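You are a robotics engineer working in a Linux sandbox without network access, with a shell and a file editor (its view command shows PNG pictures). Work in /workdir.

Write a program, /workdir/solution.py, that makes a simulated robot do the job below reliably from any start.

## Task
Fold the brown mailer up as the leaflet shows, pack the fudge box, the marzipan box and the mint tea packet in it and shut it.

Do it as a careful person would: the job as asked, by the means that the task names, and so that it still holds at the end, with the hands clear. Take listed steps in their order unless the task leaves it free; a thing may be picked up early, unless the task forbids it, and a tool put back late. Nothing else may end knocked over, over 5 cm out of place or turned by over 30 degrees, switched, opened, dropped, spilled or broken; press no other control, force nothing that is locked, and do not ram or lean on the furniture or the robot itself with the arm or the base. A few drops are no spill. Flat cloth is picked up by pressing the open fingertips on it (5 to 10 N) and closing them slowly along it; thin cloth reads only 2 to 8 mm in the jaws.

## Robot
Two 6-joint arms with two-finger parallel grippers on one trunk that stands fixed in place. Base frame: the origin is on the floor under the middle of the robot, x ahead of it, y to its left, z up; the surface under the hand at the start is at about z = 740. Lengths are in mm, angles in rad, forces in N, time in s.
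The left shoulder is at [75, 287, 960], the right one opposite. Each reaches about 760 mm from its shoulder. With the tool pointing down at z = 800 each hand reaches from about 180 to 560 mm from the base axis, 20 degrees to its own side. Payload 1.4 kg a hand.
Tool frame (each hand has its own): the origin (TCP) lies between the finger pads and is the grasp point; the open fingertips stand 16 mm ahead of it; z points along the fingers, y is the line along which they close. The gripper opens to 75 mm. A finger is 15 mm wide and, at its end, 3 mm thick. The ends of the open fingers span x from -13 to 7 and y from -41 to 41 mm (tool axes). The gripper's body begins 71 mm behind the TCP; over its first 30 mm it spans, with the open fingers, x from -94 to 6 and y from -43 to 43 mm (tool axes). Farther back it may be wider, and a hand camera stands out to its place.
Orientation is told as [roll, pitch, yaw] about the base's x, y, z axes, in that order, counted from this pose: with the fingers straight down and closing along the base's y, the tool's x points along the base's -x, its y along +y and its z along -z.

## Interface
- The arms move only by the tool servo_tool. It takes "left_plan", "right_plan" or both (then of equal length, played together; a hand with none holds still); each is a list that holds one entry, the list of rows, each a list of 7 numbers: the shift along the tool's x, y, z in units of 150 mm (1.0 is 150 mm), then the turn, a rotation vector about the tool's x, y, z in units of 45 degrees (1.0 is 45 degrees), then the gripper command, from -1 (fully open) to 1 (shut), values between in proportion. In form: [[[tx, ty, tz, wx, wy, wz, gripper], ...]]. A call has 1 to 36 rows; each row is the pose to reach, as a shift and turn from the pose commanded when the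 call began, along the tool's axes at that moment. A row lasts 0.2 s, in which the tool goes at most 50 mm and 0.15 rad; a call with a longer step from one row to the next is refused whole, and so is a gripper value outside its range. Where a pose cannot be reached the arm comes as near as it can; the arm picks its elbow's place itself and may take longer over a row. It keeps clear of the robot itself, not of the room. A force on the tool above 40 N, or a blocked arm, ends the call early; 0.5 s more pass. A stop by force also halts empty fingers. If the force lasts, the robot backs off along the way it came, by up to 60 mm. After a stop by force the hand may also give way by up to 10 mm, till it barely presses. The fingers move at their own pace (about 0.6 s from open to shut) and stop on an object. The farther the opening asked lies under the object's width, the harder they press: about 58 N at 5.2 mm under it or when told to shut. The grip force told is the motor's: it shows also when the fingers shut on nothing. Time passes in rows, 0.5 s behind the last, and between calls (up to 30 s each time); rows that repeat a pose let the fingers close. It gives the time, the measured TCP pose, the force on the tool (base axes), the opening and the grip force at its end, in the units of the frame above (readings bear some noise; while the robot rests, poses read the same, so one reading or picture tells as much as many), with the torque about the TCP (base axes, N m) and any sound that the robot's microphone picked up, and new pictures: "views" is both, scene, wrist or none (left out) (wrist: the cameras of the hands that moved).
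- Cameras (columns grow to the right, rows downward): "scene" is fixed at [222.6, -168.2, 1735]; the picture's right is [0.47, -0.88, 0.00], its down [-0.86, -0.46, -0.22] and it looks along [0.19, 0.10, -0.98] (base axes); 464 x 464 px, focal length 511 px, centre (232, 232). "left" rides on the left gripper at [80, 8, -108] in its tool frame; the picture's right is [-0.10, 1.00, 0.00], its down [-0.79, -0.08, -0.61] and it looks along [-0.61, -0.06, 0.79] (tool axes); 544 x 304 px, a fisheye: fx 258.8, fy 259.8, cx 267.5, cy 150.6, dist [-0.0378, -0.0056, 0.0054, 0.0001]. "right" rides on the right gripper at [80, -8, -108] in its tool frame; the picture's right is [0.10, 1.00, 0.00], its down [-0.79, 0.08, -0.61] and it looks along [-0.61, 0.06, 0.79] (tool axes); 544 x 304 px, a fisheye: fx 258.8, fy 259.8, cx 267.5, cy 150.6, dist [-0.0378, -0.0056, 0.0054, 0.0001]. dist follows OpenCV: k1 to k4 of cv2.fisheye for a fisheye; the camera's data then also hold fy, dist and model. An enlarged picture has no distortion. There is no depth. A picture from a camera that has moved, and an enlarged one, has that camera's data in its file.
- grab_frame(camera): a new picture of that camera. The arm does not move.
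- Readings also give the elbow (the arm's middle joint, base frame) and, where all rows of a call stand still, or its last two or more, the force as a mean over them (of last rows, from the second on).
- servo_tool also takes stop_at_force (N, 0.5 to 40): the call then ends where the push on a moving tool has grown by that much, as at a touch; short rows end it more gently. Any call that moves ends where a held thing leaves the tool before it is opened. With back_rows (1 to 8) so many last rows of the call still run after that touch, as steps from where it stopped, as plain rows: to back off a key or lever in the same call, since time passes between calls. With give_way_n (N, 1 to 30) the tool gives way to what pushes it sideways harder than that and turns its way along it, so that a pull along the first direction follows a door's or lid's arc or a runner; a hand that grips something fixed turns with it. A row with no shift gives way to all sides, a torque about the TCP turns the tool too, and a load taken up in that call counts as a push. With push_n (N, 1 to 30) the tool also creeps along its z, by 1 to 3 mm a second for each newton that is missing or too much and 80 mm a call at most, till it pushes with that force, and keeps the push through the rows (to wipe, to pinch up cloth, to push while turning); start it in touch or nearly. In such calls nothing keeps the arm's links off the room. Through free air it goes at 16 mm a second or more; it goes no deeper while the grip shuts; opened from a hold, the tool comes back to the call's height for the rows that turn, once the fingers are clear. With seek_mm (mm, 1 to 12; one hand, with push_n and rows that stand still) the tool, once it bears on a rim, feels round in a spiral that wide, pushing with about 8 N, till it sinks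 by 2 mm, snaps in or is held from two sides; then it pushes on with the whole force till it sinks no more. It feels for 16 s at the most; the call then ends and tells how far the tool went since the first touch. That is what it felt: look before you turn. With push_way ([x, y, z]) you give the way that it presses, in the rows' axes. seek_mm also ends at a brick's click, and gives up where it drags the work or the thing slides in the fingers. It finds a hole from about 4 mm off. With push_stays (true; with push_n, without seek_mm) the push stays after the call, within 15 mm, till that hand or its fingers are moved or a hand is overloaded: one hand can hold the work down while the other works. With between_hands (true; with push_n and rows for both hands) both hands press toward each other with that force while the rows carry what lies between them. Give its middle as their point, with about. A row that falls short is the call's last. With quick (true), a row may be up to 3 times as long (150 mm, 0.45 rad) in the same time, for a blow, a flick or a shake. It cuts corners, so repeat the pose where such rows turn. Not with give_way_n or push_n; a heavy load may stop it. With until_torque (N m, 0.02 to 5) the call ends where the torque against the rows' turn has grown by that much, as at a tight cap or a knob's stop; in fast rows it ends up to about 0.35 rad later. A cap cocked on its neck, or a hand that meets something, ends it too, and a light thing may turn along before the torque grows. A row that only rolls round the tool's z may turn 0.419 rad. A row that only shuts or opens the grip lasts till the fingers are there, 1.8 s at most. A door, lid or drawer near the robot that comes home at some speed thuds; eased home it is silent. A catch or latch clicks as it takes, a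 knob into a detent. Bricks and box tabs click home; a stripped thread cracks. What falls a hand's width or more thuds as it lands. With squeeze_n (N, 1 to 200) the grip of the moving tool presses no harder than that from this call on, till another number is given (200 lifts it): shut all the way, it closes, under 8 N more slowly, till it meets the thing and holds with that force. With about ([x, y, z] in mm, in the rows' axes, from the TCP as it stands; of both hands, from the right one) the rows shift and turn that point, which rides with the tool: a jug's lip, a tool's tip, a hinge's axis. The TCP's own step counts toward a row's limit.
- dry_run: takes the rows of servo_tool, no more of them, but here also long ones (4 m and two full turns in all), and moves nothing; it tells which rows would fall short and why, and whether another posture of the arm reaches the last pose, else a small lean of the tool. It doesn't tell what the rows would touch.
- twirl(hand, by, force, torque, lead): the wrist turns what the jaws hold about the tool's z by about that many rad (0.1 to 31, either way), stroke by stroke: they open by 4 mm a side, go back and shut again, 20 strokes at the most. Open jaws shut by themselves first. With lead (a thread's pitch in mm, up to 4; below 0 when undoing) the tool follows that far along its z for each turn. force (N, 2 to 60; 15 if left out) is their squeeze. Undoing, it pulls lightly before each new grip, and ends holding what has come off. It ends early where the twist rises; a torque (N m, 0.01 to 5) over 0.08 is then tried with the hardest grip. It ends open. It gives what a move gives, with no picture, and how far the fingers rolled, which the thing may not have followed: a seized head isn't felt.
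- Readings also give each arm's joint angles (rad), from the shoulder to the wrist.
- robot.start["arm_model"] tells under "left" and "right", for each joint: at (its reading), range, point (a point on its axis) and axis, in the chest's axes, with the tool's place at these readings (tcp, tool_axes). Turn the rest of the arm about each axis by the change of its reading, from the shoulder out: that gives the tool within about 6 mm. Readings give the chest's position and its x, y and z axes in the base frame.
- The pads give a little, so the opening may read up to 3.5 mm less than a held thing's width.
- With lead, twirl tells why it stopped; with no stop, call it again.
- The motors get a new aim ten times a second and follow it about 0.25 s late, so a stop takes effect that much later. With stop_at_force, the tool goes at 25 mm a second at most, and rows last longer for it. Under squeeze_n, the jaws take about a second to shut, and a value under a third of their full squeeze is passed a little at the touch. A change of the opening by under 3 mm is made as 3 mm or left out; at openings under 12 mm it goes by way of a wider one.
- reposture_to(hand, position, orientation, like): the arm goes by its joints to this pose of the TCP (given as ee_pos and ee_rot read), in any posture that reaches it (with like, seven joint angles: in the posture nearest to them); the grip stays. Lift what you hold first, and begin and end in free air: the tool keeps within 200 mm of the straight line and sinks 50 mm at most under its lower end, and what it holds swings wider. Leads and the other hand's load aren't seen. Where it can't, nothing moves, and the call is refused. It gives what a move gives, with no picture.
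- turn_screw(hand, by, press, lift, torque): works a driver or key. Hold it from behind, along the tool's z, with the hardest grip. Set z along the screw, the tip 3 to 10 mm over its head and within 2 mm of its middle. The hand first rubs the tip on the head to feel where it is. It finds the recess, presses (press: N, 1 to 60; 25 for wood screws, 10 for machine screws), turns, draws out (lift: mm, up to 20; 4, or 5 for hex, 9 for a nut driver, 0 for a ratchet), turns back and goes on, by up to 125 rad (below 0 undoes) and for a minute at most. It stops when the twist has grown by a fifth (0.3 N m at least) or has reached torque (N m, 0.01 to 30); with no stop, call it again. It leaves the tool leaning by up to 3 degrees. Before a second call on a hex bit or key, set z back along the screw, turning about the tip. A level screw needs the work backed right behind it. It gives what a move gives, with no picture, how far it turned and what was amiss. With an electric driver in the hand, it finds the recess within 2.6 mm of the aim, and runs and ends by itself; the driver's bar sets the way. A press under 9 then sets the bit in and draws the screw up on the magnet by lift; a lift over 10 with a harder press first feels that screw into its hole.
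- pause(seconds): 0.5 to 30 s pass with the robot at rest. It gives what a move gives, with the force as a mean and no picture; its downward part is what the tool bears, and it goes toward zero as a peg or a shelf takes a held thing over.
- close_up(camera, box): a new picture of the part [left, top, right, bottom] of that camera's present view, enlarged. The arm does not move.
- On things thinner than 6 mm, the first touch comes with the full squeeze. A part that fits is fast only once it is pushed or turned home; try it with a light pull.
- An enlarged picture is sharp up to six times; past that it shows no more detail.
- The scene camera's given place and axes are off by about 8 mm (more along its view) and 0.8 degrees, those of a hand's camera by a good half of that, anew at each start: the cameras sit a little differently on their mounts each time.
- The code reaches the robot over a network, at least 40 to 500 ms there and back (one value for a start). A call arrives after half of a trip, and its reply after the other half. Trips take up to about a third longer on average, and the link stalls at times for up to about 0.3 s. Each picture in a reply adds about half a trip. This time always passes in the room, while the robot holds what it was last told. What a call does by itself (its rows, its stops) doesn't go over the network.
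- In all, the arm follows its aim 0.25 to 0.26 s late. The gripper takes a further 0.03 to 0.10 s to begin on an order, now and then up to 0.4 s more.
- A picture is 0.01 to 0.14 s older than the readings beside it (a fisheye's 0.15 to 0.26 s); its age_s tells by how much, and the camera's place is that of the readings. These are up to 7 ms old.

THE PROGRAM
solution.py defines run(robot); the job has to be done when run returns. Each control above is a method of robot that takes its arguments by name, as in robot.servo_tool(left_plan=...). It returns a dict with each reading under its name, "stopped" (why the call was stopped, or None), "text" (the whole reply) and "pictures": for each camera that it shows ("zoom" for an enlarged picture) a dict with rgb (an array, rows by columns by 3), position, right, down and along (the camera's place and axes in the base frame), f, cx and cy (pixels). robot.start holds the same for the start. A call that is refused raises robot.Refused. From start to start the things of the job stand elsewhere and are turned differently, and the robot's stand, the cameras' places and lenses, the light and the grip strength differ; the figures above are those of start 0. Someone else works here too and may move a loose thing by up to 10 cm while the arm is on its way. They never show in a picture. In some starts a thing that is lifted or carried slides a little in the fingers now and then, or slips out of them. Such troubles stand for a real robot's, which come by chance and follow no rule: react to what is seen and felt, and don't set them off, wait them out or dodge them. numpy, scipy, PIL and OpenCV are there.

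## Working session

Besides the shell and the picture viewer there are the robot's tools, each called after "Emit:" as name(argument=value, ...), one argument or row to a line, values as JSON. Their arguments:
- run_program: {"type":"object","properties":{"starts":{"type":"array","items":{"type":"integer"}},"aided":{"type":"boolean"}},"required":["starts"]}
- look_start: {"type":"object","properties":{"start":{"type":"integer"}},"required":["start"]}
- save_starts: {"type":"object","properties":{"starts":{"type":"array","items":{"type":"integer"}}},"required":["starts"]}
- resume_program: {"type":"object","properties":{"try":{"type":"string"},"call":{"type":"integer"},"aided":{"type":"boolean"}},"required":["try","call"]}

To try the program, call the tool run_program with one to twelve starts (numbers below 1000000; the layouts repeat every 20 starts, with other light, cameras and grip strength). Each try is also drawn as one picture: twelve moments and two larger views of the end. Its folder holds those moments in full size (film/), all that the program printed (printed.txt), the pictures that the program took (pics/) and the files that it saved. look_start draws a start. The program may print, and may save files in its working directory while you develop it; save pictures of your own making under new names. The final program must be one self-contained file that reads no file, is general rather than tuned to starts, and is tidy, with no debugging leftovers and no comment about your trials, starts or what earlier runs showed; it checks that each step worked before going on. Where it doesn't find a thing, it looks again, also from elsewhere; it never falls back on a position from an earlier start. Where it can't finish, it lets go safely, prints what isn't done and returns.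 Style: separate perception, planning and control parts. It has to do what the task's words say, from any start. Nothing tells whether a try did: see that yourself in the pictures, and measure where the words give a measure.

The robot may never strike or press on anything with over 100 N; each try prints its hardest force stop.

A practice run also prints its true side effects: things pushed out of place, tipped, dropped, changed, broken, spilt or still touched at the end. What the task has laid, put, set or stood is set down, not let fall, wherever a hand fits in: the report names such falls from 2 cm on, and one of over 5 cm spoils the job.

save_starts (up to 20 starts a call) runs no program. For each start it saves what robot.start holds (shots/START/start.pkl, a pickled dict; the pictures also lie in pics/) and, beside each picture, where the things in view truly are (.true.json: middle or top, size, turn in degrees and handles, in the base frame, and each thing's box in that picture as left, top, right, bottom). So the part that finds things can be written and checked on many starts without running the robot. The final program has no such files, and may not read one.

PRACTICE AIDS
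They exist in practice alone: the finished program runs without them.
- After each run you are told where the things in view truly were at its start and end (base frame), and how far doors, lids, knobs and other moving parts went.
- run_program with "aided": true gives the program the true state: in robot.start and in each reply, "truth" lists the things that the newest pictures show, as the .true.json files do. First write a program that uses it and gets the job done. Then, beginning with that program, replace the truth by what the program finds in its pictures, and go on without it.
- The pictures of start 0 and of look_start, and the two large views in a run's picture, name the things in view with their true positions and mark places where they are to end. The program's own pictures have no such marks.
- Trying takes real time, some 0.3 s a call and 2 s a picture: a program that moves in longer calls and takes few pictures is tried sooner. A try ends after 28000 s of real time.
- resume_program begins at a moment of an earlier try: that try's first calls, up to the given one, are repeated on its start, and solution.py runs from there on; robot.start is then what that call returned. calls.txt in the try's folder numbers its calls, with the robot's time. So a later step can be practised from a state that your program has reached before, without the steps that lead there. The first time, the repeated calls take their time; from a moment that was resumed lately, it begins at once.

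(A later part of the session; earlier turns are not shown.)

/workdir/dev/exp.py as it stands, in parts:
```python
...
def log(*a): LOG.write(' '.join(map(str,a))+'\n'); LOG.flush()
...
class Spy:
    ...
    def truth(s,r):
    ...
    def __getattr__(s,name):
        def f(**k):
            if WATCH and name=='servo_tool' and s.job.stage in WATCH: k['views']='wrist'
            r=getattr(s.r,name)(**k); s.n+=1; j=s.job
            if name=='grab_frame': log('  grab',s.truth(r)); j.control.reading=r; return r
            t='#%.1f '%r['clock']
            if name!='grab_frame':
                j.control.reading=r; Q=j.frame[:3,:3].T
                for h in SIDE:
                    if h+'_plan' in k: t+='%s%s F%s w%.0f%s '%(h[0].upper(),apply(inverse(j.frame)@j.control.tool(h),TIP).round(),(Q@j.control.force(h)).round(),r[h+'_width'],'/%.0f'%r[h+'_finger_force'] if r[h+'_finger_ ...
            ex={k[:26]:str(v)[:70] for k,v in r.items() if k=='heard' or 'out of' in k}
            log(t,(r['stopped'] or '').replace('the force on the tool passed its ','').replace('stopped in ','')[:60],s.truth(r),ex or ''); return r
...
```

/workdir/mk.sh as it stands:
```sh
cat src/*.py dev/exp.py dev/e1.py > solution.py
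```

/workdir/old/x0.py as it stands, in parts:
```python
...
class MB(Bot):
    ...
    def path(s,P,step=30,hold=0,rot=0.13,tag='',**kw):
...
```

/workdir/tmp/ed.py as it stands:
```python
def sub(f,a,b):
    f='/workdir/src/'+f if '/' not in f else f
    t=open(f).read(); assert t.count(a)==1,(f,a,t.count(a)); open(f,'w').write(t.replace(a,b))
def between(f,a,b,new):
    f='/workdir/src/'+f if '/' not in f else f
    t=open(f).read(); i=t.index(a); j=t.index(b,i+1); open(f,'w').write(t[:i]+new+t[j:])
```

Emit:
run_program(
  starts=[18,19,15,17,6,8,9,11],
  aided=true,
)

```text
start 18: the program ran to its end; ended at 718 s after 294 calls; force stops 0; side effects: none; picture: runs/145_start18/film.png
truly, at the start (base frame, mm): brown mailer middle [300.0, 17.0, 741.0], turned -105.0 degrees; fudge box middle [450.0, 346.0, 749.0], turned 5.0 degrees; brown mailer inside top [304.0, 16.0, 743.0], turned -105.0 degrees; marzipan box middle [438.0, -219.0, 749.0], turned 7.0 degrees; mint tea packet middle [623.0, -167.0, 749.0], turned -157.0 degrees; short slat middle [411.0, -423.0, 770.0], turned -180.0 degrees; brown mailer left outer wall middle [332.0, 138.0, 741.0], turned to -0.0 degrees (shut 90.0, open 0.0); long slat middle [411.0, -383.0, 770.0], turned -180.0 degrees; brown mailer left wall top middle [341.0, 171.0, 741.0], turned to 0.0 degrees (shut 90.0, open 0.0); brown mailer left front ear middle [244.0, 152.0, 741.0], turned to -0.0 degrees (shut 90.0, open 0.0); brown mailer left inner wall middle [350.0, 204.0, 741.0], turned to 0.0 degrees (shut 90.0, open 0.0); brown mailer left back ear middle [416.0, 106.0, 741.0], turned to 0.0 degrees (shut 90.0, open 0.0); short slat middle [411.0, -343.0, 770.0], turned -180.0 degrees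; brown mailer front wall middle [213.0, 40.0, 741.0], turned to 0.0 degrees (shut 90.0, open 0.0); slat stand middle [411.0, -363.0, 752.0], turned -90.0 degrees; brown mailer back wall middle [388.0, -6.0, 741.0], turned to -0.0 degrees (shut 90.0, open 0.0)
truly, at the end (base frame, mm): brown mailer middle [384.0, 80.0, 741.0], turned -80.0 degrees; fudge box middle [450.0, 346.0, 749.0], turned 5.0 degrees; brown mailer inside top [388.0, 80.0, 743.0], turned -80.0 degrees; marzipan box middle [438.0, -219.0, 749.0], turned 7.0 degrees; mint tea packet middle [623.0, -167.0, 749.0], turned -157.0 degrees; brown mailer right lid wing middle [460.0, -14.0, 863.0], turned to 0.1 degrees (shut 90.0, open 0.0); brown mailer right back ear middle [431.0, -3.0, 772.0], turned to 90.2 degrees (shut 90.0, open 0.0); brown mailer right inner wall middle [407.0, -55.0, 773.0], turned to 37.4 degrees (shut 90.0, open 0.0); brown mailer right front ear middle [364.0, -31.0, 772.0], turned to 53.7 degrees (shut 90.0, open 0.0); brown mailer lid middle [442.0, 90.0, 862.0], turned to -0.4 degrees (shut 90.0, open 0.0); brown mailer right outer wall middle [405.0, -44.0, 742.0], turned to 0.2 degrees (shut 90.0, open 0.0); brown mailer right wall top middle [410.0, -74.0, 745.0], turned to 91.2 degrees (shut 90.0, open 0.0); brown mailer back wall middle [442.0, 90.0, 773.0], turned to 90.0 degrees (shut 90.0, open 0.0); brown mailer front wall middle [325.0, 70.0, 773.0], turned to 89.7 degrees (shut 90.0, open 0.0); brown mailer tuck flap middle [443.0, 90.0, 947.0], turned to -0.0 degrees (shut 90.0, open 0.0); brown mailer left lid wing middle [425.0, 194.0, 863.0], turned to 0.1 degrees (shut 90.0, open 0.0)
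truly, parts that move: brown mailer left outer wall turns from 90 (shut) to 0 (open) degrees: -0 at the start, -0 to 92.2 on the way, 89.7 at the end; brown mailer left wall top turns from 90 (shut) to 0 (open) degrees: 0 at the start, 0 to 82 on the way, 77.1 at the end; brown mailer left front ear turns from 90 (shut) to 0 (open) degrees: -0 at the start, -13.3 to 145.3 on the way, 89.5 at the end; brown mailer left inner wall turns from 90 (shut) to 0 (open) degrees: 0 at the start, 0 to 112.7 on the way, 102.1 at the end; brown mailer left back ear turns from 90 (shut) to 0 (open) degrees: 0 at the start, 0 to 153.9 on the way, 89.5 at the end; brown mailer front wall turns from 90 (shut) to 0 (open) degrees: 0 at the start, 0 to 142.7 on the way, 89.7 at the end; brown mailer back wall turns from 90 (shut) to 0 (open) degrees: -0 at the start, -0 to 91.2 on the way, 90 at the end; brown mailer right inner wall turns from 90 (shut) to 0 (open) degrees: 0 at the start, 0 to 67 on the way, 37.4 at the end

start 19: the program ran to its end; ended at 840 s after 294 calls; force stops 0; side effects: none; picture: runs/145_start19/film.png
truly, at the start (base frame, mm): brown mailer middle [313.0, 92.0, 741.0], turned -63.0 degrees; fudge box middle [516.0, 329.0, 749.0], turned 91.0 degrees; brown mailer inside top [317.0, 94.0, 743.0], turned -63.0 degrees; marzipan box middle [465.0, -176.0, 749.0], turned 3.0 degrees; mint tea packet middle [355.0, -215.0, 749.0], turned -143.0 degrees; brown mailer right front ear middle [287.0, -52.0, 741.0], turned to -0.0 degrees (shut 90.0, open 0.0); brown mailer right wall top middle [387.0, -50.0, 741.0], turned to 0.0 degrees (shut 90.0, open 0.0); brown mailer left outer wall middle [256.0, 203.0, 741.0], turned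 to -0.0 degrees (shut 90.0, open 0.0); brown mailer right inner wall middle [402.0, -80.0, 741.0], turned to 0.0 degrees (shut 90.0, open 0.0); brown mailer right outer wall middle [371.0, -19.0, 741.0], turned to -0.0 degrees (shut 90.0, open 0.0); brown mailer back wall middle [394.0, 134.0, 741.0], turned to -0.0 degrees (shut 90.0, open 0.0); brown mailer left back ear middle [339.0, 236.0, 741.0], turned to 0.0 degrees (shut 90.0, open 0.0); brown mailer front wall middle [233.0, 51.0, 741.0], turned to 0.0 degrees (shut 90.0, open 0.0); brown mailer left wall top middle [240.0, 234.0, 741.0], turned to 0.0 degrees (shut 90.0, open 0.0); brown mailer left front ear middle [181.0, 155.0, 741.0], turned to -0.0 degrees (shut 90.0, open 0.0); brown mailer left inner wall middle [224.0, 265.0, 741.0], turned to 0.0 degrees (shut 90.0, open 0.0)
truly, at the end (base frame, mm): brown mailer middle [349.0, 29.0, 741.0], turned -88.0 degrees; brown mailer left wall top middle [346.0, 120.0, 805.0], turned to 83.4 degrees (shut 90.0, open 0.0); brown mailer right wall top middle [352.0, -61.0, 805.0], turned to 80.3 degrees (shut 90.0, open 0.0); brown mailer left outer wall middle [346.0, 123.0, 773.0], turned to 89.6 degrees (shut 90.0, open 0.0); long slat middle [361.0, -303.0, 770.0], turned -180.0 degrees; brown mailer left inner wall middle [346.0, 116.0, 774.0], turned to 95.9 degrees (shut 90.0, open 0.0); brown mailer right outer wall middle [352.0, -64.0, 773.0], turned to 89.6 degrees (shut 90.0, open 0.0); brown mailer right inner wall middle [351.0, -57.0, 775.0], turned to 99.0 degrees (shut 90.0, open 0.0); short slat middle [361.0, -343.0, 770.0], turned -180.0 degrees; brown mailer lid middle [350.0, 29.0, 802.0], turned to 91.5 degrees (shut 90.0, open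 0.0); long slat middle [361.0, -383.0, 770.0], turned -180.0 degrees; slat stand middle [361.0, -363.0, 752.0], turned -90.0 degrees; brown mailer front wall middle [290.0, 28.0, 773.0], turned to 89.3 degrees (shut 90.0, open 0.0); short slat middle [361.0, -423.0, 770.0], turned -180.0 degrees; thumb screw middle [351.0, 531.0, 779.0], turned -90.0 degrees; waste strainer middle [261.0, 531.0, 765.0], turned -90.0 degrees
truly, parts that move: brown mailer right front ear turns from 90 (shut) to 0 (open) degrees: -0 at the start, -14.9 to 139.1 on the way, 89.5 at the end; brown mailer right wall top turns from 90 (shut) to 0 (open) degrees: 0 at the start, 0 to 98.4 on the way, 80.3 at the end; brown mailer left outer wall turns from 90 (shut) to 0 (open) degrees: -0 at the start, -0 to 90.4 on the way, 89.6 at the end; brown mailer right inner wall turns from 90 (shut) to 0 (open) degrees: 0 at the start, 0 to 107.2 on the way, 99 at the end; brown mailer right outer wall turns from 90 (shut) to 0 (open) degrees: -0 at the start, -0 to 90.4 on the way, 89.6 at the end; brown mailer back wall turns from 90 (shut) to 0 (open) degrees: -0 at the start, -0 to 91.2 on the way, 90.8 at the end; brown mailer left back ear turns from 90 (shut) to 0 (open) degrees: 0 at the start, 0 to 153.2 on the way, 89.5 at the end; brown mailer front wall turns from 90 (shut) to 0 (open) degrees: 0 at the start, 0 to 143.4 on the way, 89.3 at the end

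start 15: the program ran to its end; ended at 845 s after 303 calls; force stops 0; side effects: none; picture: runs/145_start15/film.png
truly, at the start (base frame, mm): brown mailer middle [287.0, 115.0, 741.0], turned -102.0 degrees; fudge box middle [471.0, 314.0, 749.0], turned -77.0 degrees; brown mailer inside top [291.0, 114.0, 743.0], turned -102.0 degrees; marzipan box middle [359.0, -109.0, 749.0], turned -67.0 degrees; mint tea packet middle [455.0, -166.0, 749.0], turned -180.0 degrees; brown mailer left outer wall middle [313.0, 237.0, 741.0], turned to -0.0 degrees (shut 90.0, open 0.0); brown mailer right wall top middle [255.0, -42.0, 741.0], turned to 0.0 degrees (shut 90.0, open 0.0); brown mailer right outer wall middle [262.0, -7.0, 741.0], turned to -0.0 degrees (shut 90.0, open 0.0); brown mailer right inner wall middle [248.0, -75.0, 741.0], turned to 0.0 degrees (shut 90.0, open 0.0); brown mailer back wall middle [376.0, 96.0, 741.0], turned to -0.0 degrees (shut 90.0, open 0.0); brown mailer front wall middle [199.0, 133.0, 741.0], turned to 0.0 degrees (shut 90.0, open 0.0); brown mailer left back ear middle [398.0, 210.0, 741.0], turned to 0.0 degrees (shut 90.0, open 0.0); brown mailer left wall top middle [320.0, 271.0, 741.0], turned to 0.0 degrees (shut 90.0, open 0.0); brown mailer left front ear middle [224.0, 247.0, 741.0], turned to -0.0 degrees (shut 90.0, open 0.0); brown mailer right back ear middle [351.0, -17.0, 741.0], turned to 0.0 degrees (shut 90.0, open 0.0); brown mailer right front ear middle [176.0, 19.0, 741.0], turned to -0.0 degrees (shut 90.0, open 0.0)
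truly, at the end (base frame, mm): brown mailer middle [350.0, 28.0, 741.0], turned -88.0 degrees; brown mailer left wall top middle [347.0, 119.0, 805.0], turned to 88.5 degrees (shut 90.0, open 0.0); brown mailer right wall top middle [353.0, -62.0, 805.0], turned to 80.6 degrees (shut 90.0, open 0.0); brown mailer left outer wall middle [347.0, 122.0, 773.0], turned to 89.6 degrees (shut 90.0, open 0.0); long slat middle [361.0, -303.0, 770.0], turned -180.0 degrees; brown mailer right outer wall middle [353.0, -65.0, 773.0], turned to 89.6 degrees (shut 90.0, open 0.0); brown mailer left inner wall middle [347.0, 115.0, 774.0], turned to 90.9 degrees (shut 90.0, open 0.0); brown mailer right inner wall middle [353.0, -58.0, 775.0], turned to 98.6 degrees (shut 90.0, open 0.0); brown mailer right lid wing middle [353.0, -51.0, 779.0], turned to 96.9 degrees (shut 90.0, open 0.0); short slat middle [361.0, -343.0, 770.0], turned -180.0 degrees; brown mailer lid middle [350.0, 29.0, 802.0], turned to 91.2 degrees (shut 90.0, open 0.0); long slat middle [361.0, -383.0, 770.0], turned -180.0 degrees; slat stand middle [361.0, -363.0, 752.0], turned -90.0 degrees; brown mailer front wall middle [291.0, 27.0, 773.0], turned to 89.3 degrees (shut 90.0, open 0.0); brown mailer back wall middle [408.0, 30.0, 773.0], turned to 91.1 degrees (shut 90.0, open 0.0); short slat middle [361.0, -423.0, 770.0], turned -180.0 degrees
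truly, parts that move: brown mailer left outer wall turns from 90 (shut) to 0 (open) degrees: -0 at the start, -0 to 90.4 on the way, 89.6 at the end; brown mailer right wall top turns from 90 (shut) to 0 (open) degrees: 0 at the start, 0 to 98.7 on the way, 80.6 at the end; brown mailer right outer wall turns from 90 (shut) to 0 (open) degrees: -0 at the start, -0 to 90.4 on the way, 89.6 at the end; brown mailer right inner wall turns from 90 (shut) to 0 (open) degrees: 0 at the start, 0 to 107.3 on the way, 98.6 at the end; brown mailer back wall turns from 90 (shut) to 0 (open) degrees: -0 at the start, -0 to 91.2 on the way, 91.1 at the end; brown mailer front wall turns from 90 (shut) to 0 (open) degrees: 0 at the start, 0 to 143.5 on the way, 89.3 at the end; brown mailer left back ear turns from 90 (shut) to 0 (open) degrees: 0 at the start, 0 to 151.1 on the way, 89.5 at the end; brown mailer left wall top turns from 90 (shut) to 0 (open) degrees: 0 at the start, 0 to 90.3 on the way, 88.5 at the end

start 17: the program ran to its end; ended at 886 s after 322 calls; force stops 0; side effects: none; picture: runs/145_start17/film.png
truly, at the start (base frame, mm): brown mailer middle [408.0, -32.0, 741.0], turned -55.0 degrees; fudge box middle [329.0, 350.0, 749.0], turned 2.0 degrees; brown mailer inside top [411.0, -29.0, 743.0], turned -55.0 degrees; marzipan box middle [629.0, -128.0, 749.0], turned 79.0 degrees; mint tea packet middle [623.0, -234.0, 749.0], turned -176.0 degrees; brown mailer left wall top middle [316.0, 99.0, 741.0], turned to 0.0 degrees (shut 90.0, open 0.0); brown mailer left inner wall middle [297.0, 128.0, 741.0], turned to 0.0 degrees (shut 90.0, open 0.0); brown mailer left outer wall middle [336.0, 71.0, 741.0], turned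 to -0.0 degrees (shut 90.0, open 0.0); brown mailer left back ear middle [414.0, 115.0, 741.0], turned to 0.0 degrees (shut 90.0, open 0.0); brown mailer left front ear middle [268.0, 13.0, 741.0], turned to -0.0 degrees (shut 90.0, open 0.0); brown mailer left lid wing middle [495.0, 158.0, 741.0], turned to 0.0 degrees (shut 90.0, open 0.0); brown mailer back wall middle [482.0, 20.0, 741.0], turned to -0.0 degrees (shut 90.0, open 0.0); brown mailer front wall middle [334.0, -83.0, 741.0], turned to 0.0 degrees (shut 90.0, open 0.0); short slat middle [411.0, -423.0, 770.0], turned -180.0 degrees; long slat middle [411.0, -383.0, 770.0], turned -180.0 degrees; short slat middle [411.0, -343.0, 770.0], turned -180.0 degrees
truly, at the end (base frame, mm): brown mailer middle [337.0, 27.0, 741.0], turned -88.0 degrees; brown mailer right wall top middle [341.0, -63.0, 805.0], turned to 81.3 degrees (shut 90.0, open 0.0); brown mailer left wall top middle [334.0, 117.0, 805.0], turned to 89.0 degrees (shut 90.0, open 0.0); brown mailer left outer wall middle [334.0, 121.0, 773.0], turned to 89.6 degrees (shut 90.0, open 0.0); brown mailer right outer wall middle [341.0, -66.0, 773.0], turned to 89.6 degrees (shut 90.0, open 0.0); brown mailer right inner wall middle [340.0, -59.0, 775.0], turned to 97.9 degrees (shut 90.0, open 0.0); brown mailer left inner wall middle [334.0, 114.0, 774.0], turned to 90.4 degrees (shut 90.0, open 0.0); long slat middle [413.0, -280.0, 770.0], turned 180.0 degrees; short slat middle [410.0, -319.0, 770.0], turned 180.0 degrees; brown mailer lid middle [338.0, 27.0, 802.0], turned to 91.5 degrees (shut 90.0, open 0.0); long slat middle [410.0, -359.0, 770.0], turned 180.0 degrees; slat stand middle [409.0, -339.0, 752.0], turned -90.0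 degrees; brown mailer front wall middle [278.0, 25.0, 773.0], turned to 89.3 degrees (shut 90.0, open 0.0); brown mailer tuck flap middle [281.0, 25.0, 772.0], turned to 88.1 degrees (shut 90.0, open 0.0); brown mailer back wall middle [396.0, 29.0, 773.0], turned to 90.8 degrees (shut 90.0, open 0.0); short slat middle [409.0, -399.0, 770.0], turned 180.0 degrees
truly, parts that move: brown mailer left wall top turns from 90 (shut) to 0 (open) degrees: 0 at the start, 0 to 90.8 on the way, 89 at the end; brown mailer left inner wall turns from 90 (shut) to 0 (open) degrees: 0 at the start, 0 to 109.7 on the way, 90.4 at the end; brown mailer left outer wall turns from 90 (shut) to 0 (open) degrees: -0 at the start, -0 to 90.4 on the way, 89.6 at the end; brown mailer left back ear turns from 90 (shut) to 0 (open) degrees: 0 at the start, 0 to 152 on the way, 89.5 at the end; brown mailer left front ear turns from 90 (shut) to 0 (open) degrees: -0 at the start, -14.4 to 141.4 on the way, 89.5 at the end; brown mailer left lid wing turns from 90 (shut) to 0 (open) degrees: 0 at the start, 0 to 166.8 on the way, 97.6 at the end; brown mailer back wall turns from 90 (shut) to 0 (open) degrees: -0 at the start, -0 to 91.2 on the way, 90.8 at the end; brown mailer front wall turns from 90 (shut) to 0 (open) degrees: 0 at the start, 0 to 143.2 on the way, 89.3 at the end

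start 6: the program ran to its end; ended at 877 s after 307 calls; force stops 0; side effects: none; picture: runs/145_start6/film.png
truly, at the start (base frame, mm): brown mailer middle [379.0, 117.0, 741.0], turned -91.0 degrees; fudge box middle [489.0, 316.0, 749.0], turned -178.0 degrees; brown mailer inside top [383.0, 117.0, 743.0], turned -91.0 degrees; marzipan box middle [330.0, -158.0, 749.0], turned -39.0 degrees; mint tea packet middle [574.0, -136.0, 749.0], turned 32.0 degrees; brown mailer right front ear middle [287.0, 3.0, 741.0], turned to -0.0 degrees (shut 90.0, open 0.0); brown mailer left outer wall middle [381.0, 242.0, 741.0], turned to -0.0 degrees (shut 90.0, open 0.0); brown mailer left front ear middle [292.0, 235.0, 741.0], turned to -0.0 degrees (shut 90.0, open 0.0); brown mailer front wall middle [289.0, 119.0, 741.0], turned to 0.0 degrees (shut 90.0, open 0.0); brown mailer left wall top middle [382.0, 277.0, 741.0], turned to 0.0 degrees (shut 90.0, open 0.0); brown mailer right wall top middle [376.0, -43.0, 741.0], turned to 0.0 degrees (shut 90.0, open 0.0); brown mailer right inner wall middle [375.0, -77.0, 741.0], turned to 0.0 degrees (shut 90.0, open 0.0); brown mailer right outer wall middle [376.0, -8.0, 741.0], turned to -0.0 degrees (shut 90.0, open 0.0); brown mailer left back ear middle [470.0, 231.0, 741.0], turned to 0.0 degrees (shut 90.0, open 0.0); brown mailer left inner wall middle [383.0, 311.0, 741.0], turned to 0.0 degrees (shut 90.0, open 0.0); brown mailer back wall middle [469.0, 115.0, 741.0], turned to -0.0 degrees (shut 90.0, open 0.0)
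truly, at the end (base frame, mm): brown mailer middle [352.0, 24.0, 741.0], turned -90.0 degrees; brown mailer left wall top middle [351.0, 114.0, 805.0], turned to 89.5 degrees (shut 90.0, open 0.0); brown mailer right wall top middle [353.0, -66.0, 805.0], turned to 80.9 degrees (shut 90.0, open 0.0); brown mailer left outer wall middle [351.0, 118.0, 773.0], turned to 89.6 degrees (shut 90.0, open 0.0); brown mailer right outer wall middle [353.0, -69.0, 773.0], turned to 89.6 degrees (shut 90.0, open 0.0); brown mailer left inner wall middle [351.0, 111.0, 774.0], turned to 89.9 degrees (shut 90.0, open 0.0); brown mailer right inner wall middle [353.0, -62.0, 775.0], turned to 98.4 degrees (shut 90.0, open 0.0); brown mailer right lid wing middle [354.0, -55.0, 779.0], turned to 97.5 degrees (shut 90.0, open 0.0); long slat middle [411.0, -303.0, 770.0], turned -180.0 degrees; short slat middle [411.0, -343.0, 770.0], turned -180.0 degrees; brown mailer lid middle [353.0, 24.0, 802.0], turned to 91.5 degrees (shut 90.0, open 0.0); brown mailer front wall middle [293.0, 24.0, 773.0], turned to 89.3 degrees (shut 90.0, open 0.0); brown mailer tuck flap middle [296.0, 24.0, 772.0], turned to 88.1 degrees (shut 90.0, open 0.0); long slat middle [411.0, -383.0, 770.0], turned -180.0 degrees; slat stand middle [411.0, -363.0, 752.0], turned -90.0 degrees; brown mailer back wall middle [411.0, 25.0, 773.0], turned to 90.8 degrees (shut 90.0, open 0.0)
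truly, parts that move: brown mailer right front ear turns from 90 (shut) to 0 (open) degrees: -0 at the start, -14.4 to 143.2 on the way, 89.5 at the end; brown mailer left outer wall turns from 90 (shut) to 0 (open) degrees: -0 at the start, -0 to 90.4 on the way, 89.6 at the end; brown mailer left front ear turns from 90 (shut) to 0 (open) degrees: -0 at the start, -14.4 to 145.1 on the way, 89.5 at the end; brown mailer front wall turns from 90 (shut) to 0 (open) degrees: 0 at the start, 0 to 143.2 on the way, 89.3 at the end; brown mailer left wall top turns from 90 (shut) to 0 (open) degrees: 0 at the start, 0 to 91.8 on the way, 89.5 at the end; brown mailer right wall top turns from 90 (shut) to 0 (open) degrees: 0 at the start, 0 to 97.8 on the way, 80.9 at the end; brown mailer right inner wall turns from 90 (shut) to 0 (open) degrees: 0 at the start, 0 to 106.8 on the way, 98.4 at the end; brown mailer right outer wall turns from 90 (shut) to 0 (open) degrees: -0 at the start, -0 to 90.4 on the way, 89.6 at the end

start 8: the program ran to its end; ended at 759 s after 266 calls; force stops 0; side effects: none; picture: runs/145_start8/film.png
truly, at the start (base frame, mm): brown mailer middle [378.0, 103.0, 741.0], turned -75.0 degrees; fudge box middle [491.0, 356.0, 749.0], turned -148.0 degrees; brown mailer inside top [382.0, 104.0, 743.0], turned -75.0 degrees; marzipan box middle [360.0, -174.0, 749.0], turned 133.0 degrees; mint tea packet middle [566.0, -54.0, 749.0], turned -12.0 degrees; brown mailer left wall top middle [336.0, 258.0, 741.0], turned to -0.0 degrees (shut 90.0, open 0.0); brown mailer left outer wall middle [345.0, 224.0, 741.0], turned to -0.0 degrees (shut 90.0, open 0.0); brown mailer right front ear middle [323.0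, -32.0, 741.0], turned to -0.0 degrees (shut 90.0, open 0.0); brown mailer left inner wall middle [326.0, 291.0, 741.0], turned to -0.0 degrees (shut 90.0, open 0.0); brown mailer left front ear middle [261.0, 192.0, 741.0], turned to -0.0 degrees (shut 90.0, open 0.0); brown mailer left back ear middle [433.0, 239.0, 741.0], turned to 0.0 degrees (shut 90.0, open 0.0); brown mailer front wall middle [291.0, 79.0, 741.0], turned to 0.0 degrees (shut 90.0, open 0.0); brown mailer right outer wall middle [411.0, -17.0, 741.0], turned to -0.0 degrees (shut 90.0, open 0.0); brown mailer right wall top middle [420.0, -51.0, 741.0], turned to 0.0 degrees (shut 90.0, open 0.0); brown mailer right inner wall middle [430.0, -84.0, 741.0], turned to 0.0 degrees (shut 90.0, open 0.0); brown mailer back wall middle [465.0, 127.0, 741.0], turned to -0.0 degrees (shut 90.0, open 0.0)
truly, at the end (base frame, mm): brown mailer middle [360.0, 26.0, 741.0], turned -90.0 degrees; fudge box middle [358.0, 70.0, 752.0], turned 178.0 degrees; brown mailer inside top [364.0, 26.0, 743.0], turned -90.0 degrees; marzipan box middle [360.0, 30.0, 752.0], turned 178.0 degrees; mint tea packet middle [363.0, -21.0, 752.0], turned 0.0 degrees; brown mailer left wall top middle [359.0, 116.0, 805.0], turned to 85.9 degrees (shut 90.0, open 0.0); brown mailer left inner wall middle [359.0, 112.0, 774.0], turned to 93.4 degrees (shut 90.0, open 0.0); brown mailer front wall middle [300.0, 25.0, 773.0], turned to 89.7 degrees (shut 90.0, open 0.0); brown mailer left outer wall middle [359.0, 119.0, 773.0], turned to 89.6 degrees (shut 90.0, open 0.0); brown mailer left lid wing middle [416.0, 131.0, 863.0], turned to 0.0 degrees (shut 90.0, open 0.0); brown mailer lid middle [416.0, 26.0, 862.0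], turned to 0.5 degrees (shut 90.0, open 0.0); brown mailer back wall middle [418.0, 26.0, 773.0], turned to 91.0 degrees (shut 90.0, open 0.0); brown mailer tuck flap middle [390.0, 26.0, 933.0], turned to 57.9 degrees (shut 90.0, open 0.0); brown mailer right lid wing middle [416.0, -80.0, 863.0], turned to 0.1 degrees (shut 90.0, open 0.0); brown mailer right front ear middle [327.0, -65.0, 772.0], turned to 89.5 degrees (shut 90.0, open 0.0); brown mailer right wall top middle [360.0, -65.0, 805.0], turned to 80.8 degrees (shut 90.0, open 0.0)
truly, parts that move: brown mailer left wall top turns from 90 (shut) to 0 (open) degrees: -0 at the start, -0 to 88 on the way, 85.9 at the end; brown mailer left outer wall turns from 90 (shut) to 0 (open) degrees: -0 at the start, -0 to 90.8 on the way, 89.6 at the end; brown mailer right front ear turns from 90 (shut) to 0 (open) degrees: -0 at the start, -16.1 to 141 on the way, 89.5 at the end; brown mailer left inner wall turns from 90 (shut) to 0 (open) degrees: -0 at the start, -0 to 110 on the way, 93.4 at the end; brown mailer left front ear turns from 90 (shut) to 0 (open) degrees: -0 at the start, -16.1 to 145.8 on the way, 89.5 at the end; brown mailer left back ear turns from 90 (shut) to 0 (open) degrees: 0 at the start, 0 to 150.2 on the way, 89.5 at the end; brown mailer front wall turns from 90 (shut) to 0 (open) degrees: 0 at the start, 0 to 143.7 on the way, 89.7 at the end; brown mailer right outer wall turns from 90 (shut) to 0 (open) degrees: -0 at the start, -0 to 90.4 on the way, 89.6 at the end

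start 9: the program ran to its end; ended at 38 s after 11 calls; force stops 0; side effects: none; picture: runs/145_start9/film.png
truly, at the start (base frame, mm): brown mailer middle [409.0, 113.0, 741.0], turned -93.0 degrees; fudge box middle [565.0, 299.0, 749.0], turned -146.0 degrees; brown mailer inside top [413.0, 112.0, 743.0], turned -93.0 degrees; marzipan box middle [415.0, -169.0, 749.0], turned -38.0 degrees; mint tea packet middle [585.0, -213.0, 749.0], turned -86.0 degrees; brown mailer front wall middle [319.0, 118.0, 741.0], turned to 0.0 degrees (shut 90.0, open 0.0); brown mailer right inner wall middle [397.0, -81.0, 741.0], turned to 0.0 degrees (shut 90.0, open 0.0); brown mailer right wall top middle [399.0, -47.0, 741.0], turned to 0.0 degrees (shut 90.0, open 0.0); brown mailer left front ear middle [327.0, 234.0, 741.0], turned to -0.0 degrees (shut 90.0, open 0.0); brown mailer right front ear middle [313.0, 2.0, 741.0], turned to -0.0 degrees (shut 90.0, open 0.0); brown mailer right outer wall middle [401.0, -12.0, 741.0], turned to -0.0 degrees (shut 90.0, open 0.0); brown mailer left outer wall middle [416.0, 237.0, 741.0], turned to -0.0 degrees (shut 90.0, open 0.0); brown mailer left wall top middle [418.0, 272.0, 741.0], turned to 0.0 degrees (shut 90.0, open 0.0); brown mailer back wall middle [499.0, 107.0, 741.0], turned to -0.0 degrees (shut 90.0, open 0.0); brown mailer right back ear middle [491.0, -9.0, 741.0], turned to 0.0 degrees (shut 90.0, open 0.0); brown mailer left inner wall middle [420.0, 306.0, 741.0], turned to 0.0 degrees (shut 90.0, open 0.0)
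truly, at the end (base frame, mm): brown mailer middle [409.0, 113.0, 741.0], turned -93.0 degrees; fudge box middle [565.0, 299.0, 749.0], turned -146.0 degrees; brown mailer inside top [413.0, 112.0, 743.0], turned -93.0 degrees; marzipan box middle [415.0, -169.0, 749.0], turned -38.0 degrees; mint tea packet middle [585.0, -213.0, 749.0], turned -86.0 degrees; brown mailer right inner wall middle [397.0, -81.0, 741.0], turned to 0.0 degrees (shut 90.0, open 0.0); brown mailer left inner wall middle [420.0, 306.0, 741.0], turned to 0.0 degrees (shut 90.0, open 0.0); brown mailer left front ear middle [327.0, 234.0, 741.0], turned to -0.0 degrees (shut 90.0, open 0.0); brown mailer right wall top middle [399.0, -47.0, 741.0], turned to 0.0 degrees (shut 90.0, open 0.0); brown mailer left wall top middle [418.0, 272.0, 741.0], turned to 0.0 degrees (shut 90.0, open 0.0); brown mailer right front ear middle [313.0, 2.0, 741.0], turned to -0.0 degrees (shut 90.0, open 0.0); brown mailer right outer wall middle [401.0, -12.0, 741.0], turned to -0.0 degrees (shut 90.0, open 0.0); brown mailer left outer wall middle [416.0, 237.0, 741.0], turned to -0.0 degrees (shut 90.0, open 0.0); waste strainer middle [361.0, 531.0, 765.0], turned -90.0 degrees; brown mailer right back ear middle [491.0, -9.0, 741.0], turned to 0.0 degrees (shut 90.0, open 0.0); thumb screw middle [451.0, 531.0, 779.0], turned -90.0 degrees
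truly, parts that move: brown mailer front wall turns from 90 (shut) to 0 (open) degrees: 0 at the start, 0 to 0 on the way, 0 at the end; brown mailer right inner wall turns from 90 (shut) to 0 (open) degrees: 0 at the start, 0 to 0 on the way, 0 at the end; brown mailer right wall top turns from 90 (shut) to 0 (open) degrees: 0 at the start, 0 to 0 on the way, 0 at the end; brown mailer left front ear turns from 90 (shut) to 0 (open) degrees: -0 at the start, -0 to -0 on the way, -0 at the end; brown mailer right front ear turns from 90 (shut) to 0 (open) degrees: -0 at the start, -0 to -0 on the way, -0 at the end; brown mailer right outer wall turns from 90 (shut) to 0 (open) degrees: -0 at the start, -0 to -0 on the way, -0 at the end; brown mailer left outer wall turns from 90 (shut) to 0 (open) degrees: -0 at the start, -0 to -0 on the way, -0 at the end; brown mailer left wall top turns from 90 (shut) to 0 (open) degrees: 0 at the start, 0 to 0 on the way, 0 at the end

start 11: the program ran to its end; ended at 845 s after 305 calls; force stops 0; side effects: none; picture: runs/145_start11/film.png
truly, at the start (base frame, mm): brown mailer middle [304.0, 7.0, 741.0], turned -108.0 degrees; fudge box middle [536.0, 249.0, 749.0], turned 174.0 degrees; brown mailer inside top [308.0, 6.0, 743.0], turned -108.0 degrees; marzipan box middle [294.0, -283.0, 749.0], turned 28.0 degrees; mint tea packet middle [545.0, -217.0, 749.0], turned 127.0 degrees; brown mailer right back ear middle [353.0, -131.0, 741.0], turned to 0.0 degrees (shut 90.0, open 0.0); brown mailer left outer wall middle [343.0, 126.0, 741.0], turned to -0.0 degrees (shut 90.0, open 0.0); brown mailer left wall top middle [353.0, 159.0, 741.0], turned to 0.0 degrees (shut 90.0, open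 0.0); brown mailer left front ear middle [255.0, 145.0, 741.0], turned to -0.0 degrees (shut 90.0, open 0.0); brown mailer right lid wing middle [443.0, -149.0, 741.0], turned to 0.0 degrees (shut 90.0, open 0.0); brown mailer left inner wall middle [364.0, 191.0, 741.0], turned to 0.0 degrees (shut 90.0, open 0.0); brown mailer right wall top middle [255.0, -145.0, 741.0], turned to 0.0 degrees (shut 90.0, open 0.0); brown mailer right outer wall middle [266.0, -112.0, 741.0], turned to -0.0 degrees (shut 90.0, open 0.0); brown mailer left back ear middle [425.0, 90.0, 741.0], turned to 0.0 degrees (shut 90.0, open 0.0); brown mailer right inner wall middle [244.0, -178.0, 741.0], turned to 0.0 degrees (shut 90.0, open 0.0); brown mailer front wall middle [218.0, 34.0, 741.0], turned to 0.0 degrees (shut 90.0, open 0.0)
truly, at the end (base frame, mm): brown mailer middle [349.0, 29.0, 741.0], turned -87.0 degrees; brown mailer left wall top middle [345.0, 119.0, 805.0], turned to 89.0 degrees (shut 90.0, open 0.0); brown mailer right wall top middle [353.0, -61.0, 805.0], turned to 80.7 degrees (shut 90.0, open 0.0); brown mailer left outer wall middle [345.0, 123.0, 773.0], turned to 89.6 degrees (shut 90.0, open 0.0); brown mailer left inner wall middle [345.0, 116.0, 774.0], turned to 90.3 degrees (shut 90.0, open 0.0); brown mailer right outer wall middle [354.0, -64.0, 773.0], turned to 89.6 degrees (shut 90.0, open 0.0); brown mailer right inner wall middle [353.0, -57.0, 775.0], turned to 98.6 degrees (shut 90.0, open 0.0); brown mailer right lid wing middle [354.0, -51.0, 779.0], turned to 93.8 degrees (shut 90.0, open 0.0); long slat middle [361.0, -353.0, 770.0], turned -180.0 degrees; brown mailer lid middle [350.0, 29.0, 802.0], turned to 91.5 degrees (shut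 90.0, open 0.0); short slat middle [361.0, -393.0, 770.0], turned -180.0 degrees; brown mailer front wall middle [290.0, 27.0, 773.0], turned to 89.3 degrees (shut 90.0, open 0.0); brown mailer back wall middle [408.0, 32.0, 773.0], turned to 90.8 degrees (shut 90.0, open 0.0); thumb screw middle [351.0, 481.0, 779.0], turned -90.0 degrees; waste strainer middle [261.0, 481.0, 765.0], turned -90.0 degrees; slat stand middle [361.0, -413.0, 752.0], turned -90.0 degrees
truly, parts that move: brown mailer right back ear turns from 90 (shut) to 0 (open) degrees: 0 at the start, 0 to 154.9 on the way, 89.5 at the end; brown mailer left outer wall turns from 90 (shut) to 0 (open) degrees: -0 at the start, -0 to 90.4 on the way, 89.6 at the end; brown mailer left wall top turns from 90 (shut) to 0 (open) degrees: 0 at the start, 0 to 90.8 on the way, 89 at the end; brown mailer left front ear turns from 90 (shut) to 0 (open) degrees: -0 at the start, -14.9 to 140.9 on the way, 89.5 at the end; brown mailer right lid wing turns from 90 (shut) to 0 (open) degrees: 0 at the start, -1.6 to 165.9 on the way, 93.8 at the end; brown mailer left inner wall turns from 90 (shut) to 0 (open) degrees: 0 at the start, 0 to 110.6 on the way, 90.3 at the end; brown mailer right wall top turns from 90 (shut) to 0 (open) degrees: 0 at the start, 0 to 98.7 on the way, 80.7 at the end; brown mailer right outer wall turns from 90 (shut) to 0 (open) degrees: -0 at the start, -0 to 90.4 on the way, 89.6 at the end
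```

```bash
cd /workdir && ./sm | sed 's/(array(//g; s/packed? //g' | cut -c1-1500
```

```text
--- 145_start11 [0] [1] @15 @23 [2] @35 Lbe=17 @46 Lbe=88 [3] @58 Rbe=20 @69 Rbe=90 [4] EASED r 0.01 raise_back_wall 1764 @82 back=22 EASED r -0.03 raise_back_wall 1764 @95 back=32 EASED r -0.06 raise_back_wall 1764 @108 back=35 [5] @112 front=-0 base=36 @121 front=81 base=2 [6] @136n4 Lfe=83 [7] @151n4 Rfe=84 [8] @177 Lout=91 Ltop:82/89 Lin:96/90 [9] 
 !! rolling the right wall: a pose is out of reach
 @200 Rout=92 [10] @212 fudg [22.2 65.6] [-2., 43., 12]), '-1', 0) @226 marz [-21.9 16.2] [-0., -4., 12]), '1', 0) @240 mint [-71.5 -25.6] [-5., -50., 12]), '0', 0) [11] @256 flap=57 lid=2 [12] @270n4 Rwing=100 [13] @284n4 Lwing=100 [14] shut? False -2.4~0.6 sh0.90 -1.6 @303n4 lid=86 Rwing:100/94 lid:86/92 Lwing:100/94 flap:100/88 shut? True 88.9~1.1 sh0.93 91.5 
END stage 14 cpu 36 calls 305 {'Rbe': 90
--- 145_start15 [0] [1] @17 @25 [2] @37 Lbe=20 @48 Lbe=88 [3] @60 Rbe=16 @71 Rbe=89 [4] @84 back=23 EASED r -0.02 raise_back_wall 1764 @97 back=34 [5] @101 front=0 base=34 @110 front=82 base=1 [6] @123 Lfe=84 [7] @138n4 Rfe=84 [8] @153 back=38 @176 Lout=92 Ltop:83/89 Rbe:89/85 Lin:96/90 [9] @197 Rout=92 [10] @209sh0.83 fudg [20.3 63.9] [3., 41., 12]), '-2', 0) @223 marz [-24.3 14.2] [-3., -7., 12]), '-1', 0) @237 mint [-67.4 -21.8] [3., -46., 12]), '-2', 0) [11] @253sh0.83 flap=55 lid=4 [12] @268n6sh0.78 Rwing=98 [13] @280sh0.85 Lwing=101 Lwing:101/97 [14] shut? False -2.3~1.1 sh0.85 -1.6 @301n4sh0.83 lid=86 lid:86/91 flap:100/88 shut? True 88.4~1.1 sh0.85 91.2 
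END stage 14 cpu 43 calls 303 {'Lout': 9
--- 145_start17 [0] [1] EASED r 0.00 bear_down 1467 EASED r 0.00 bear_down 1468 EASED r 0.00 attempt 1623 @14 [2] @26 Lbe=19 @37 Lbe=88 [3] @49 Rbe=5 @61 Rbe=29 @72 Rbe=89 [4] @85 back=25 @98 back=38 [5] @102 front=0 base=38 @111 front=82 base=1 [6] @126n4 Lfe=83 [7] @141n4 Rfe=84 [8] @166 Lout=91 Ltop:83/89 Lin:96/90 [9] @188 Rout=92 [10] @200 fudg [21.7 65.5] [-8., 43., 12]), '-1', 0) @214 mint [-29.8 13.3] [-2., -10., 12]), '0', 0) @225 
 !! packing the marzipan box: it is not in the hand
 @232 marz False [293., -225., 9]), '2', 0) @245 @257 marz [-67.9 -25.6] [2., -48., 12]), '2', 0) [11] @273 flap=57 lid=3 [12] @288n6sh0.83 Rwing=98 lid:-2/2 [13] @300 Lwing=101 [14] shut? False -2.0~1.1 sh0.88 -1.3 @320n4 lid=86 lid:86/92 flap:100/88 shut? True 88.6~1.2 sh0.90 91.5 
END stage 14 cpu 44 calls 322 {'Ltop': 8
--- 145_start18 [0] [1] @14 [2] @26 Lbe=20 @37 Lbe=89 [3] @49 Rbe=20 @60 Rbe=90 [4] @73 back=24 EASED r 0.01 raise_back_wall 1764 @86 back=37 [5] @90 front=0 base=37 @99 front=81 base=1 [6] @114n4 Lfe=86 [7] @129n4 Rfe=84 [8] @157 Lout=91 Rfe:83/71 [9] @195n6sh0.75 Rout=15 Rin:6/1 Rtop:6/63 Rout:15/1 Rfe:83/44 @233n6sh0.77 Rout=12 Rin:7/1 Rtop:8/66 Rout:12/0 Rbe:90/72 Rfe:82/36 @258n6sh0.76 Rout=13 Rtop:4/88 Rout:13/0 Rfe:83/52 @291sh0.78 Rout=86 Rin:100/37 Rtop:79/91 Rout:86/0 Rfe:90/54 
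 !! ing['clock'],shots=[getattr(sh,'raw',None) for sh in shots],priors=[(p.errors,p.box,p.angles,p.covariance) 
 KeyError: 'clock' 
END stage 9 cpu 59 calls 294 {'Lout': 90
--- 145_start19 [0] [1] @14 [2] @26 Lbe=17 @37 Lbe=89 [3] @49 Rbe=13 @60 Rbe=89 [4] @73 back=23 @86 back=36 [5] @90 front=0 base=36 @99 front=83 base=1 [6] @114n4 Lfe=85 [7] @129n4 Rfe=83 [8] @156 Lout=92 [9] @177sh0.85 Rout=93 [10] @189 fudg [17.6 61.3] [-1., 39., 12]), '-1', 0) @203 marz [-25 13.6] [-5., -7., 12]), '1', 0) @217 mint [-68.2 -22.5] [2., -47., 12]), '1', 0) [11] @233 flap=56 lid=3 [12] @248n6sh0.77 Rwing=98 [13] @260 Lwing=25 @274n4 Lwing=99 [14] shut? False -1.8~0.6 sh0.89 -0.4 @292n4 lid=85 lid:85/92 flap:100/88 shut? True 87.7~1.1 sh0.97 91.5 
END stage 14 cpu 39 calls 294 {'Rfe': 90
--- 145_start6 [0] [1] @17 @25 [2] @37 Lbe=16 @48 Lbe=89 [3] @60 Rbe=17 @71 Rbe=90 [4] @84 back=23 @97 back=37 [5] @101 front=0 base=37 @110 front=85 base=3 [6] @125n4 Lfe=85 [7] @140n4 Rfe=85 [8] @167 Lout=92 Ltop:82/90 Lin:96/89 Rbe:90/86 [9] @188sh0.85 Rout=92 [10] 
 !! packing the fudge box: it is not in the hand
 @195sh0.84 fudg False [21., 258., 9]), '1', 0) @213 fudg [19.5 62.9] [-4., 40., 12]), '0', 0) @227 marz [-24.9 13.2] [-3., -7., 12]), '0', 0) @241 mint [-67.8 -21.1] [-3., -45., 12]), '2', 0) [11] @257sh0.83 flap=57 lid=3 [12] @272n6sh0.78 Rwing=98 [13] @286n4sh0.85 Lwing=99 [14] shut? False -1.8~0.7 sh0.85 -1.5 @305n4 lid=85 lid:85/92 flap:100/88 shut? True 87.7~1.0 sh0.97 91.5 
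END stage 14 cpu 45 calls 307 {'Rfe': 90
--- 145_start8 [0] [1] @15 @23 [2] @35 Lbe=4 @47 Lbe=24 @58 Lbe=88 [3] @70 Rbe=17 @81 Rbe=90 [4] @94 back=22 @107 back=34 [5] @111 front=0 base=34 @120 front=82 base=0 [6] @133 Lfe=85 [7] @148n4 Rfe=84 [8] @163 back=38 @186 Lout=91 Ltop:83/87 [9] @207 Rout=92 [10] @219 fudg [21.7 64] [-0., 42., 12]), '0', 0) @233 marz [-23.9 13.9] [-2., -5., 12]), '0', 0) @247 mint [-66.5 -21.8] [3., -45., 12]), '0', 0) [11] @263sh0.85 flap=57 lid=2 [12] 
 !! ing['clock'],shots=[getattr(sh,'raw',None) for sh in shots],priors=[(p.errors,p.box,p.angles,p.covariance) 
 KeyError: 'clock' 
END stage 12 cpu 27 calls 266 {'Ltop': 8
--- 145_start9 [0] [1] 
 !! ~^^
 
END stage 1 cpu 4 calls 11 {'front': 0, 
```

```bash
cd /workdir && python3 - <<'E'
import sys; sys.path.insert(0,'tmp')
from ed import *
sub('dev/exp.py',"log('  grab',s.truth(r)); j.control.reading=r; return r","log('  grab',s.truth(r)); j.control.reading={**j.control.reading,'pictures':{**j.control.reading.get('pictures',{}),**r['pictures']}}; return r")
E
tail -16 runs/145_start9/log.txt | cut -c1-200; ./lg 145_start8 170 12-12 | head; ./lg 145_start18 150 8-9 | head -75
```

```text
CAL [6, 6] 0.98 d[-2. -2.]-0.5  ['fudge box', 'marzipan box'] [-0.4 -0.4  0.7  1.9 -0.6  1.9  0.1  0.1  0.8  1.5  2.3  4.3  1.4 -0.2 -0.4  0.6  0.2 -0.7 -0.9  0.   0.   1.   1.2 -0.8 -5.7  0.1]
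== 1 make room
#25.6 L[ 10. 260. 175.] F[-6. -1. -0.] w75 R[  44. -256.  175.] F[-5. -3. -2.] w75    
#28.1 L[ 98. 195. 156.] F[-0.  0.  2.] w75 R[ 121. -183.  155.] F[-5. -2. -0.] w75    
#31.3 L[-146.  279.  152.] F[1. 0. 2.] w75 R[-108. -295.  152.] F[5. 3. 0.] w75    
#34.4 L[  3. 331. 172.] F[-5. -4. -1.] w75 R[  40. -327.  170.] F[-0.  0. -1.] w75    
#37.6 L[-86. 209. 170.] F[ 3.  2. -0.] w75 R[ -59. -216.  176.] F[-6. -3. -2.] w75    
!!                                           ~^^
  File "solution.py", line 1672, in make_room
    self.find_items(ITEMS)
    ~~~~~~~~~~~~~~~^^^^^^^
  File "solution.py", line 1936, in find_items
    raise Unfinished(f"the {name} was not found")
<run_path>.Unfinished: the mint tea packet was not found

END stage 1 cpu 4 calls 11 {'front': 0, 'Rin': 0, 'Rtop': 0, 'Lfe': 0, 'Rfe': 0, 'Rout': 0, 'Lout': 0, 'Ltop': 0, 'back': 0, 'Rbe': 0, 'Lin': 0, 'Lbe': 0, 'Rwing': 0, 'Lwing': 0}
--- 145_start8
== 12 fold the right wing
264 L[-61 58 76] F[0 1 3] w36
265
 grab
!! ing['clock'],shots=[getattr(sh,'raw',None) for sh in shots],priors=[(p.errors,p.box,p.angles,p.covariance) for p in priors],ang={**s.spy.ang,'base':s.spy.tilt},tbox=s.
 ~~~~~~~~~~~~~~~~~^^^^^^^^^
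KeyError: 'clock'
END stage 12 cpu 27 calls 266 {'Ltop': 86, 'Lout': 90, 'Rfe': 90, 'Lin': 93, 'Lfe': 90, 'Lbe': 90, 'front': 90, 'Rout': 90, 'Rtop': 81, 'Rin': 98, 'back': 91, 'Rbe': 90,
--- 145_start18
== 8 roll the first side wall
130 R[68 -87 94] F[0 0 2] w31
 glance sh0.91/66 [0 0 0] d[-1 -1]0.9
131 R[61 -87 46] F[-2 -2 2] w31
132 R[62 -87 45] F[-8 -6 2] w2 M[369 69]0
133 R[20 -94 32] F[-3 -3 21] w2 M[359 66]2 back=70
134 R[7 -96 21] F[6 -3 22] w2 M[358 67]2 back=83
135 R[7 -96 20] F[3 -5 22] w2
136 L[29 247 22] F[0 1 3] w0
137 R[13 -100 24] F[-3 3 18] w2 M[358 66]1 t7 Rout=7 back=81
138 L[26 213 18] F[5 4 -4] w0
139 R[12 -94 25] F[-5 -6 18] w2 Lin=4 Lout=8 Ltop=4 M[358 67]1 Rout=1
140 L[-1 88 78] F[0 4 3] w60 Lbe=103 Lfe=107 Lin=12 Lout=92 Ltop=22 M[353 63]5 Rbe=93
141 L[-8 80 42] F[0 0 1] w33 row 9 (left hand): the held thing left the tool; the command Lbe=89 Lfe=89 Lin=72 Lout=88 Ltop=69
142 L[25 86 18] F[-10 2 18] w22 R[15 -92 23] F[-5 -3 24] w2 Lbe=92 Lfe=92 Lin=98 Lout=91 M[359 66]4
143 L[26 89 20] F[4 0 -3] w9/58 Lbe=90 Lfe=90 Lin=113 Ltop=67 back=83
144 L[26 90 20] F[5 -5 0] w9/14
145 L[26 92 19] F[2 -3 -1] w9/14
146 L[25 91 19] F[3 -3 3] w9/14
147 L[25 92 18] F[-8 2 19] w9/13
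148 L[25 91 18] F[-3 -1 23] w9/13 Lin=109 Ltop=71
149 L[25 93 17] F[-5 -1 29] w9/14 Lin=108 Ltop=72
150 L[24 94 15] F[-8 0 28] w9/14 Lin=105 Ltop=75
151 L[23 94 13] F[-10 0 30] w9/13 Lin=102 Ltop=78
152 L[23 94 13] F[-6 -1 32] w9/15 Lin=100 Ltop=80 M[359 67]4 {'heard': 'click, click'}
153 L[23 94 13] F[-8 0 35] w9/14
154 L[28 92 21] F[2 -4 -6] w9/56 M[360 67]4
155 L[-38 92 79] F[2 1 -4] w30
156 R[-41 -87 92] F[4 5 -2] w30 M[356 67]2 Rbe=90 Rfe=71 front=88
157 L[-36 213 175] F[-5 -1 -2] w74 R[-44 -212 173] F[-5 -1 -2] w74
S@157 n2 sh0.88 Lout=91~1.6 d[0 -1]0.3 Rfe:83/71
== 9 roll the second side wall
158 L[31 90 95] F[-1 -1 3] w40 back=86
 glance sh0.96/71 [-2 -2 0] d[2 1]0.8 Rfe:83/71
159 L[33 90 26] F[-1 -1 5] w40
160 L[34 90 25] F[0 -1 3] w9/57 M[357 66]2
161 R[26 -251 19] F[-2 -1 3] w0
162 L[30 97 21] F[-5 -1 22] w9/57 M[357 68]3 t8
163 R[28 -213 18] F[3 -2 -2] w0 M[358 68]3 t9
164 L[33 90 22] F[-4 2 16] w9/57 M[359 67]2 Rin=4 Rout=9 Rtop=5
165 R[3 -86 80] F[1 -2 3] w60 M[358 67]1 Rfe=82 Rin=9 Rtop=127
166 R[31 -43 33] F[-11 7 12] w24 M[366 63]5 Rbe=140 back=91
167 R[30 -55 34] F[-4 9 1] w0 M[365 63]5 Rbe=138 Rout=2
168 R[29 -58 33] F[-7 7 2] w0 Rbe=135
169 R[29 -62 33] F[-8 3 5] w0 M[368 62]6 Rbe=129
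170 R[29 -62 33] F[-8 2 5] w0
171 R[29 -62 32] F[-11 3 10] w0
172 R[31 -60 32] F[-8 4 12] w0 Rbe=133
173 R[31 -59 30] F[-8 3 12] w0
174 R[31 -59 29] F[-8 5 14] w0 Rbe=136
175 R[29 -60 25] F[-8 6 14] w0 Rbe=134
176 R[18 -75 11] F[-6 4 9] w0 M[367 63]5 Rbe=114 Rfe=55 Rtop=63
177 R[18 -75 10] F[-4 5 14] w0 Rfe=51
178 R[18 -75 8] F[-5 5 15] w0 M[367 63]6
179 R[18 -75 8] F[-5 5 16] w0 Rfe=48
180 R[18 -75 7] F[-5 5 17] w0 Rfe=46
181 R[18 -75 7] F[-11 0 22] w0
182 R[18 -75 7] F[-10 1 24] w0 Rfe=48
183 R[18 -75 6] F[-11 3 24] w0
184 R[18 -76 6] F[-13 -1 27] w0
185 R[18 -76 4] F[-16 0 28] w0 Rfe=58
186 R[19 -75 4] F[-15 0 27] w0 Rbe=116 Rfe=66
187 R[19 -75 3] F[-15 0 26] w0
188 R[19 -74 2] F[-15 2 27] w0 Rbe=119
189 R[20 -80 18] F[-4 4 -5] w0 M[367 62]6 t1 Rbe=107 Rfe=46 back=87
190 R[-36 -84 81] F[2 0 -4] w30 M[363 65]3 Rbe=87 Rfe=44
191 L[-31 91 83] F[1 1 -4] w30 M[362 65]3 Rin=1
192 L[-27 212 172] F[-5 -1 -1] w75 R[-52 -210 175] F[-6 -2 -3] w74
193 L[10 179 212] F[3 -1 0] w75 R[-10 -180 213] F[-3 -1 -3] w74
194 L[21 209 242] F[-2 0 -2] w75 R[3 -210 242] F[0 0 -3] w74
195 L[-31 212 175] F[0 1 3] w75 R[-52 -211 176] F[0 0 2] w74
S@195 n6 sh0.75 Rout=15~3.2 d[0 -1]0.5 Rin:6/1 Rtop:6/63 Rout:15/1 Rfe:83/44
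196 L[34 91 94] F[-1 0 3] w40
 glance sh0.79/58 [-1 -3 0] d[1 2]0.6 Rin:6/1 Rtop:6/63 Rout:15/1 Rfe:83/44
```

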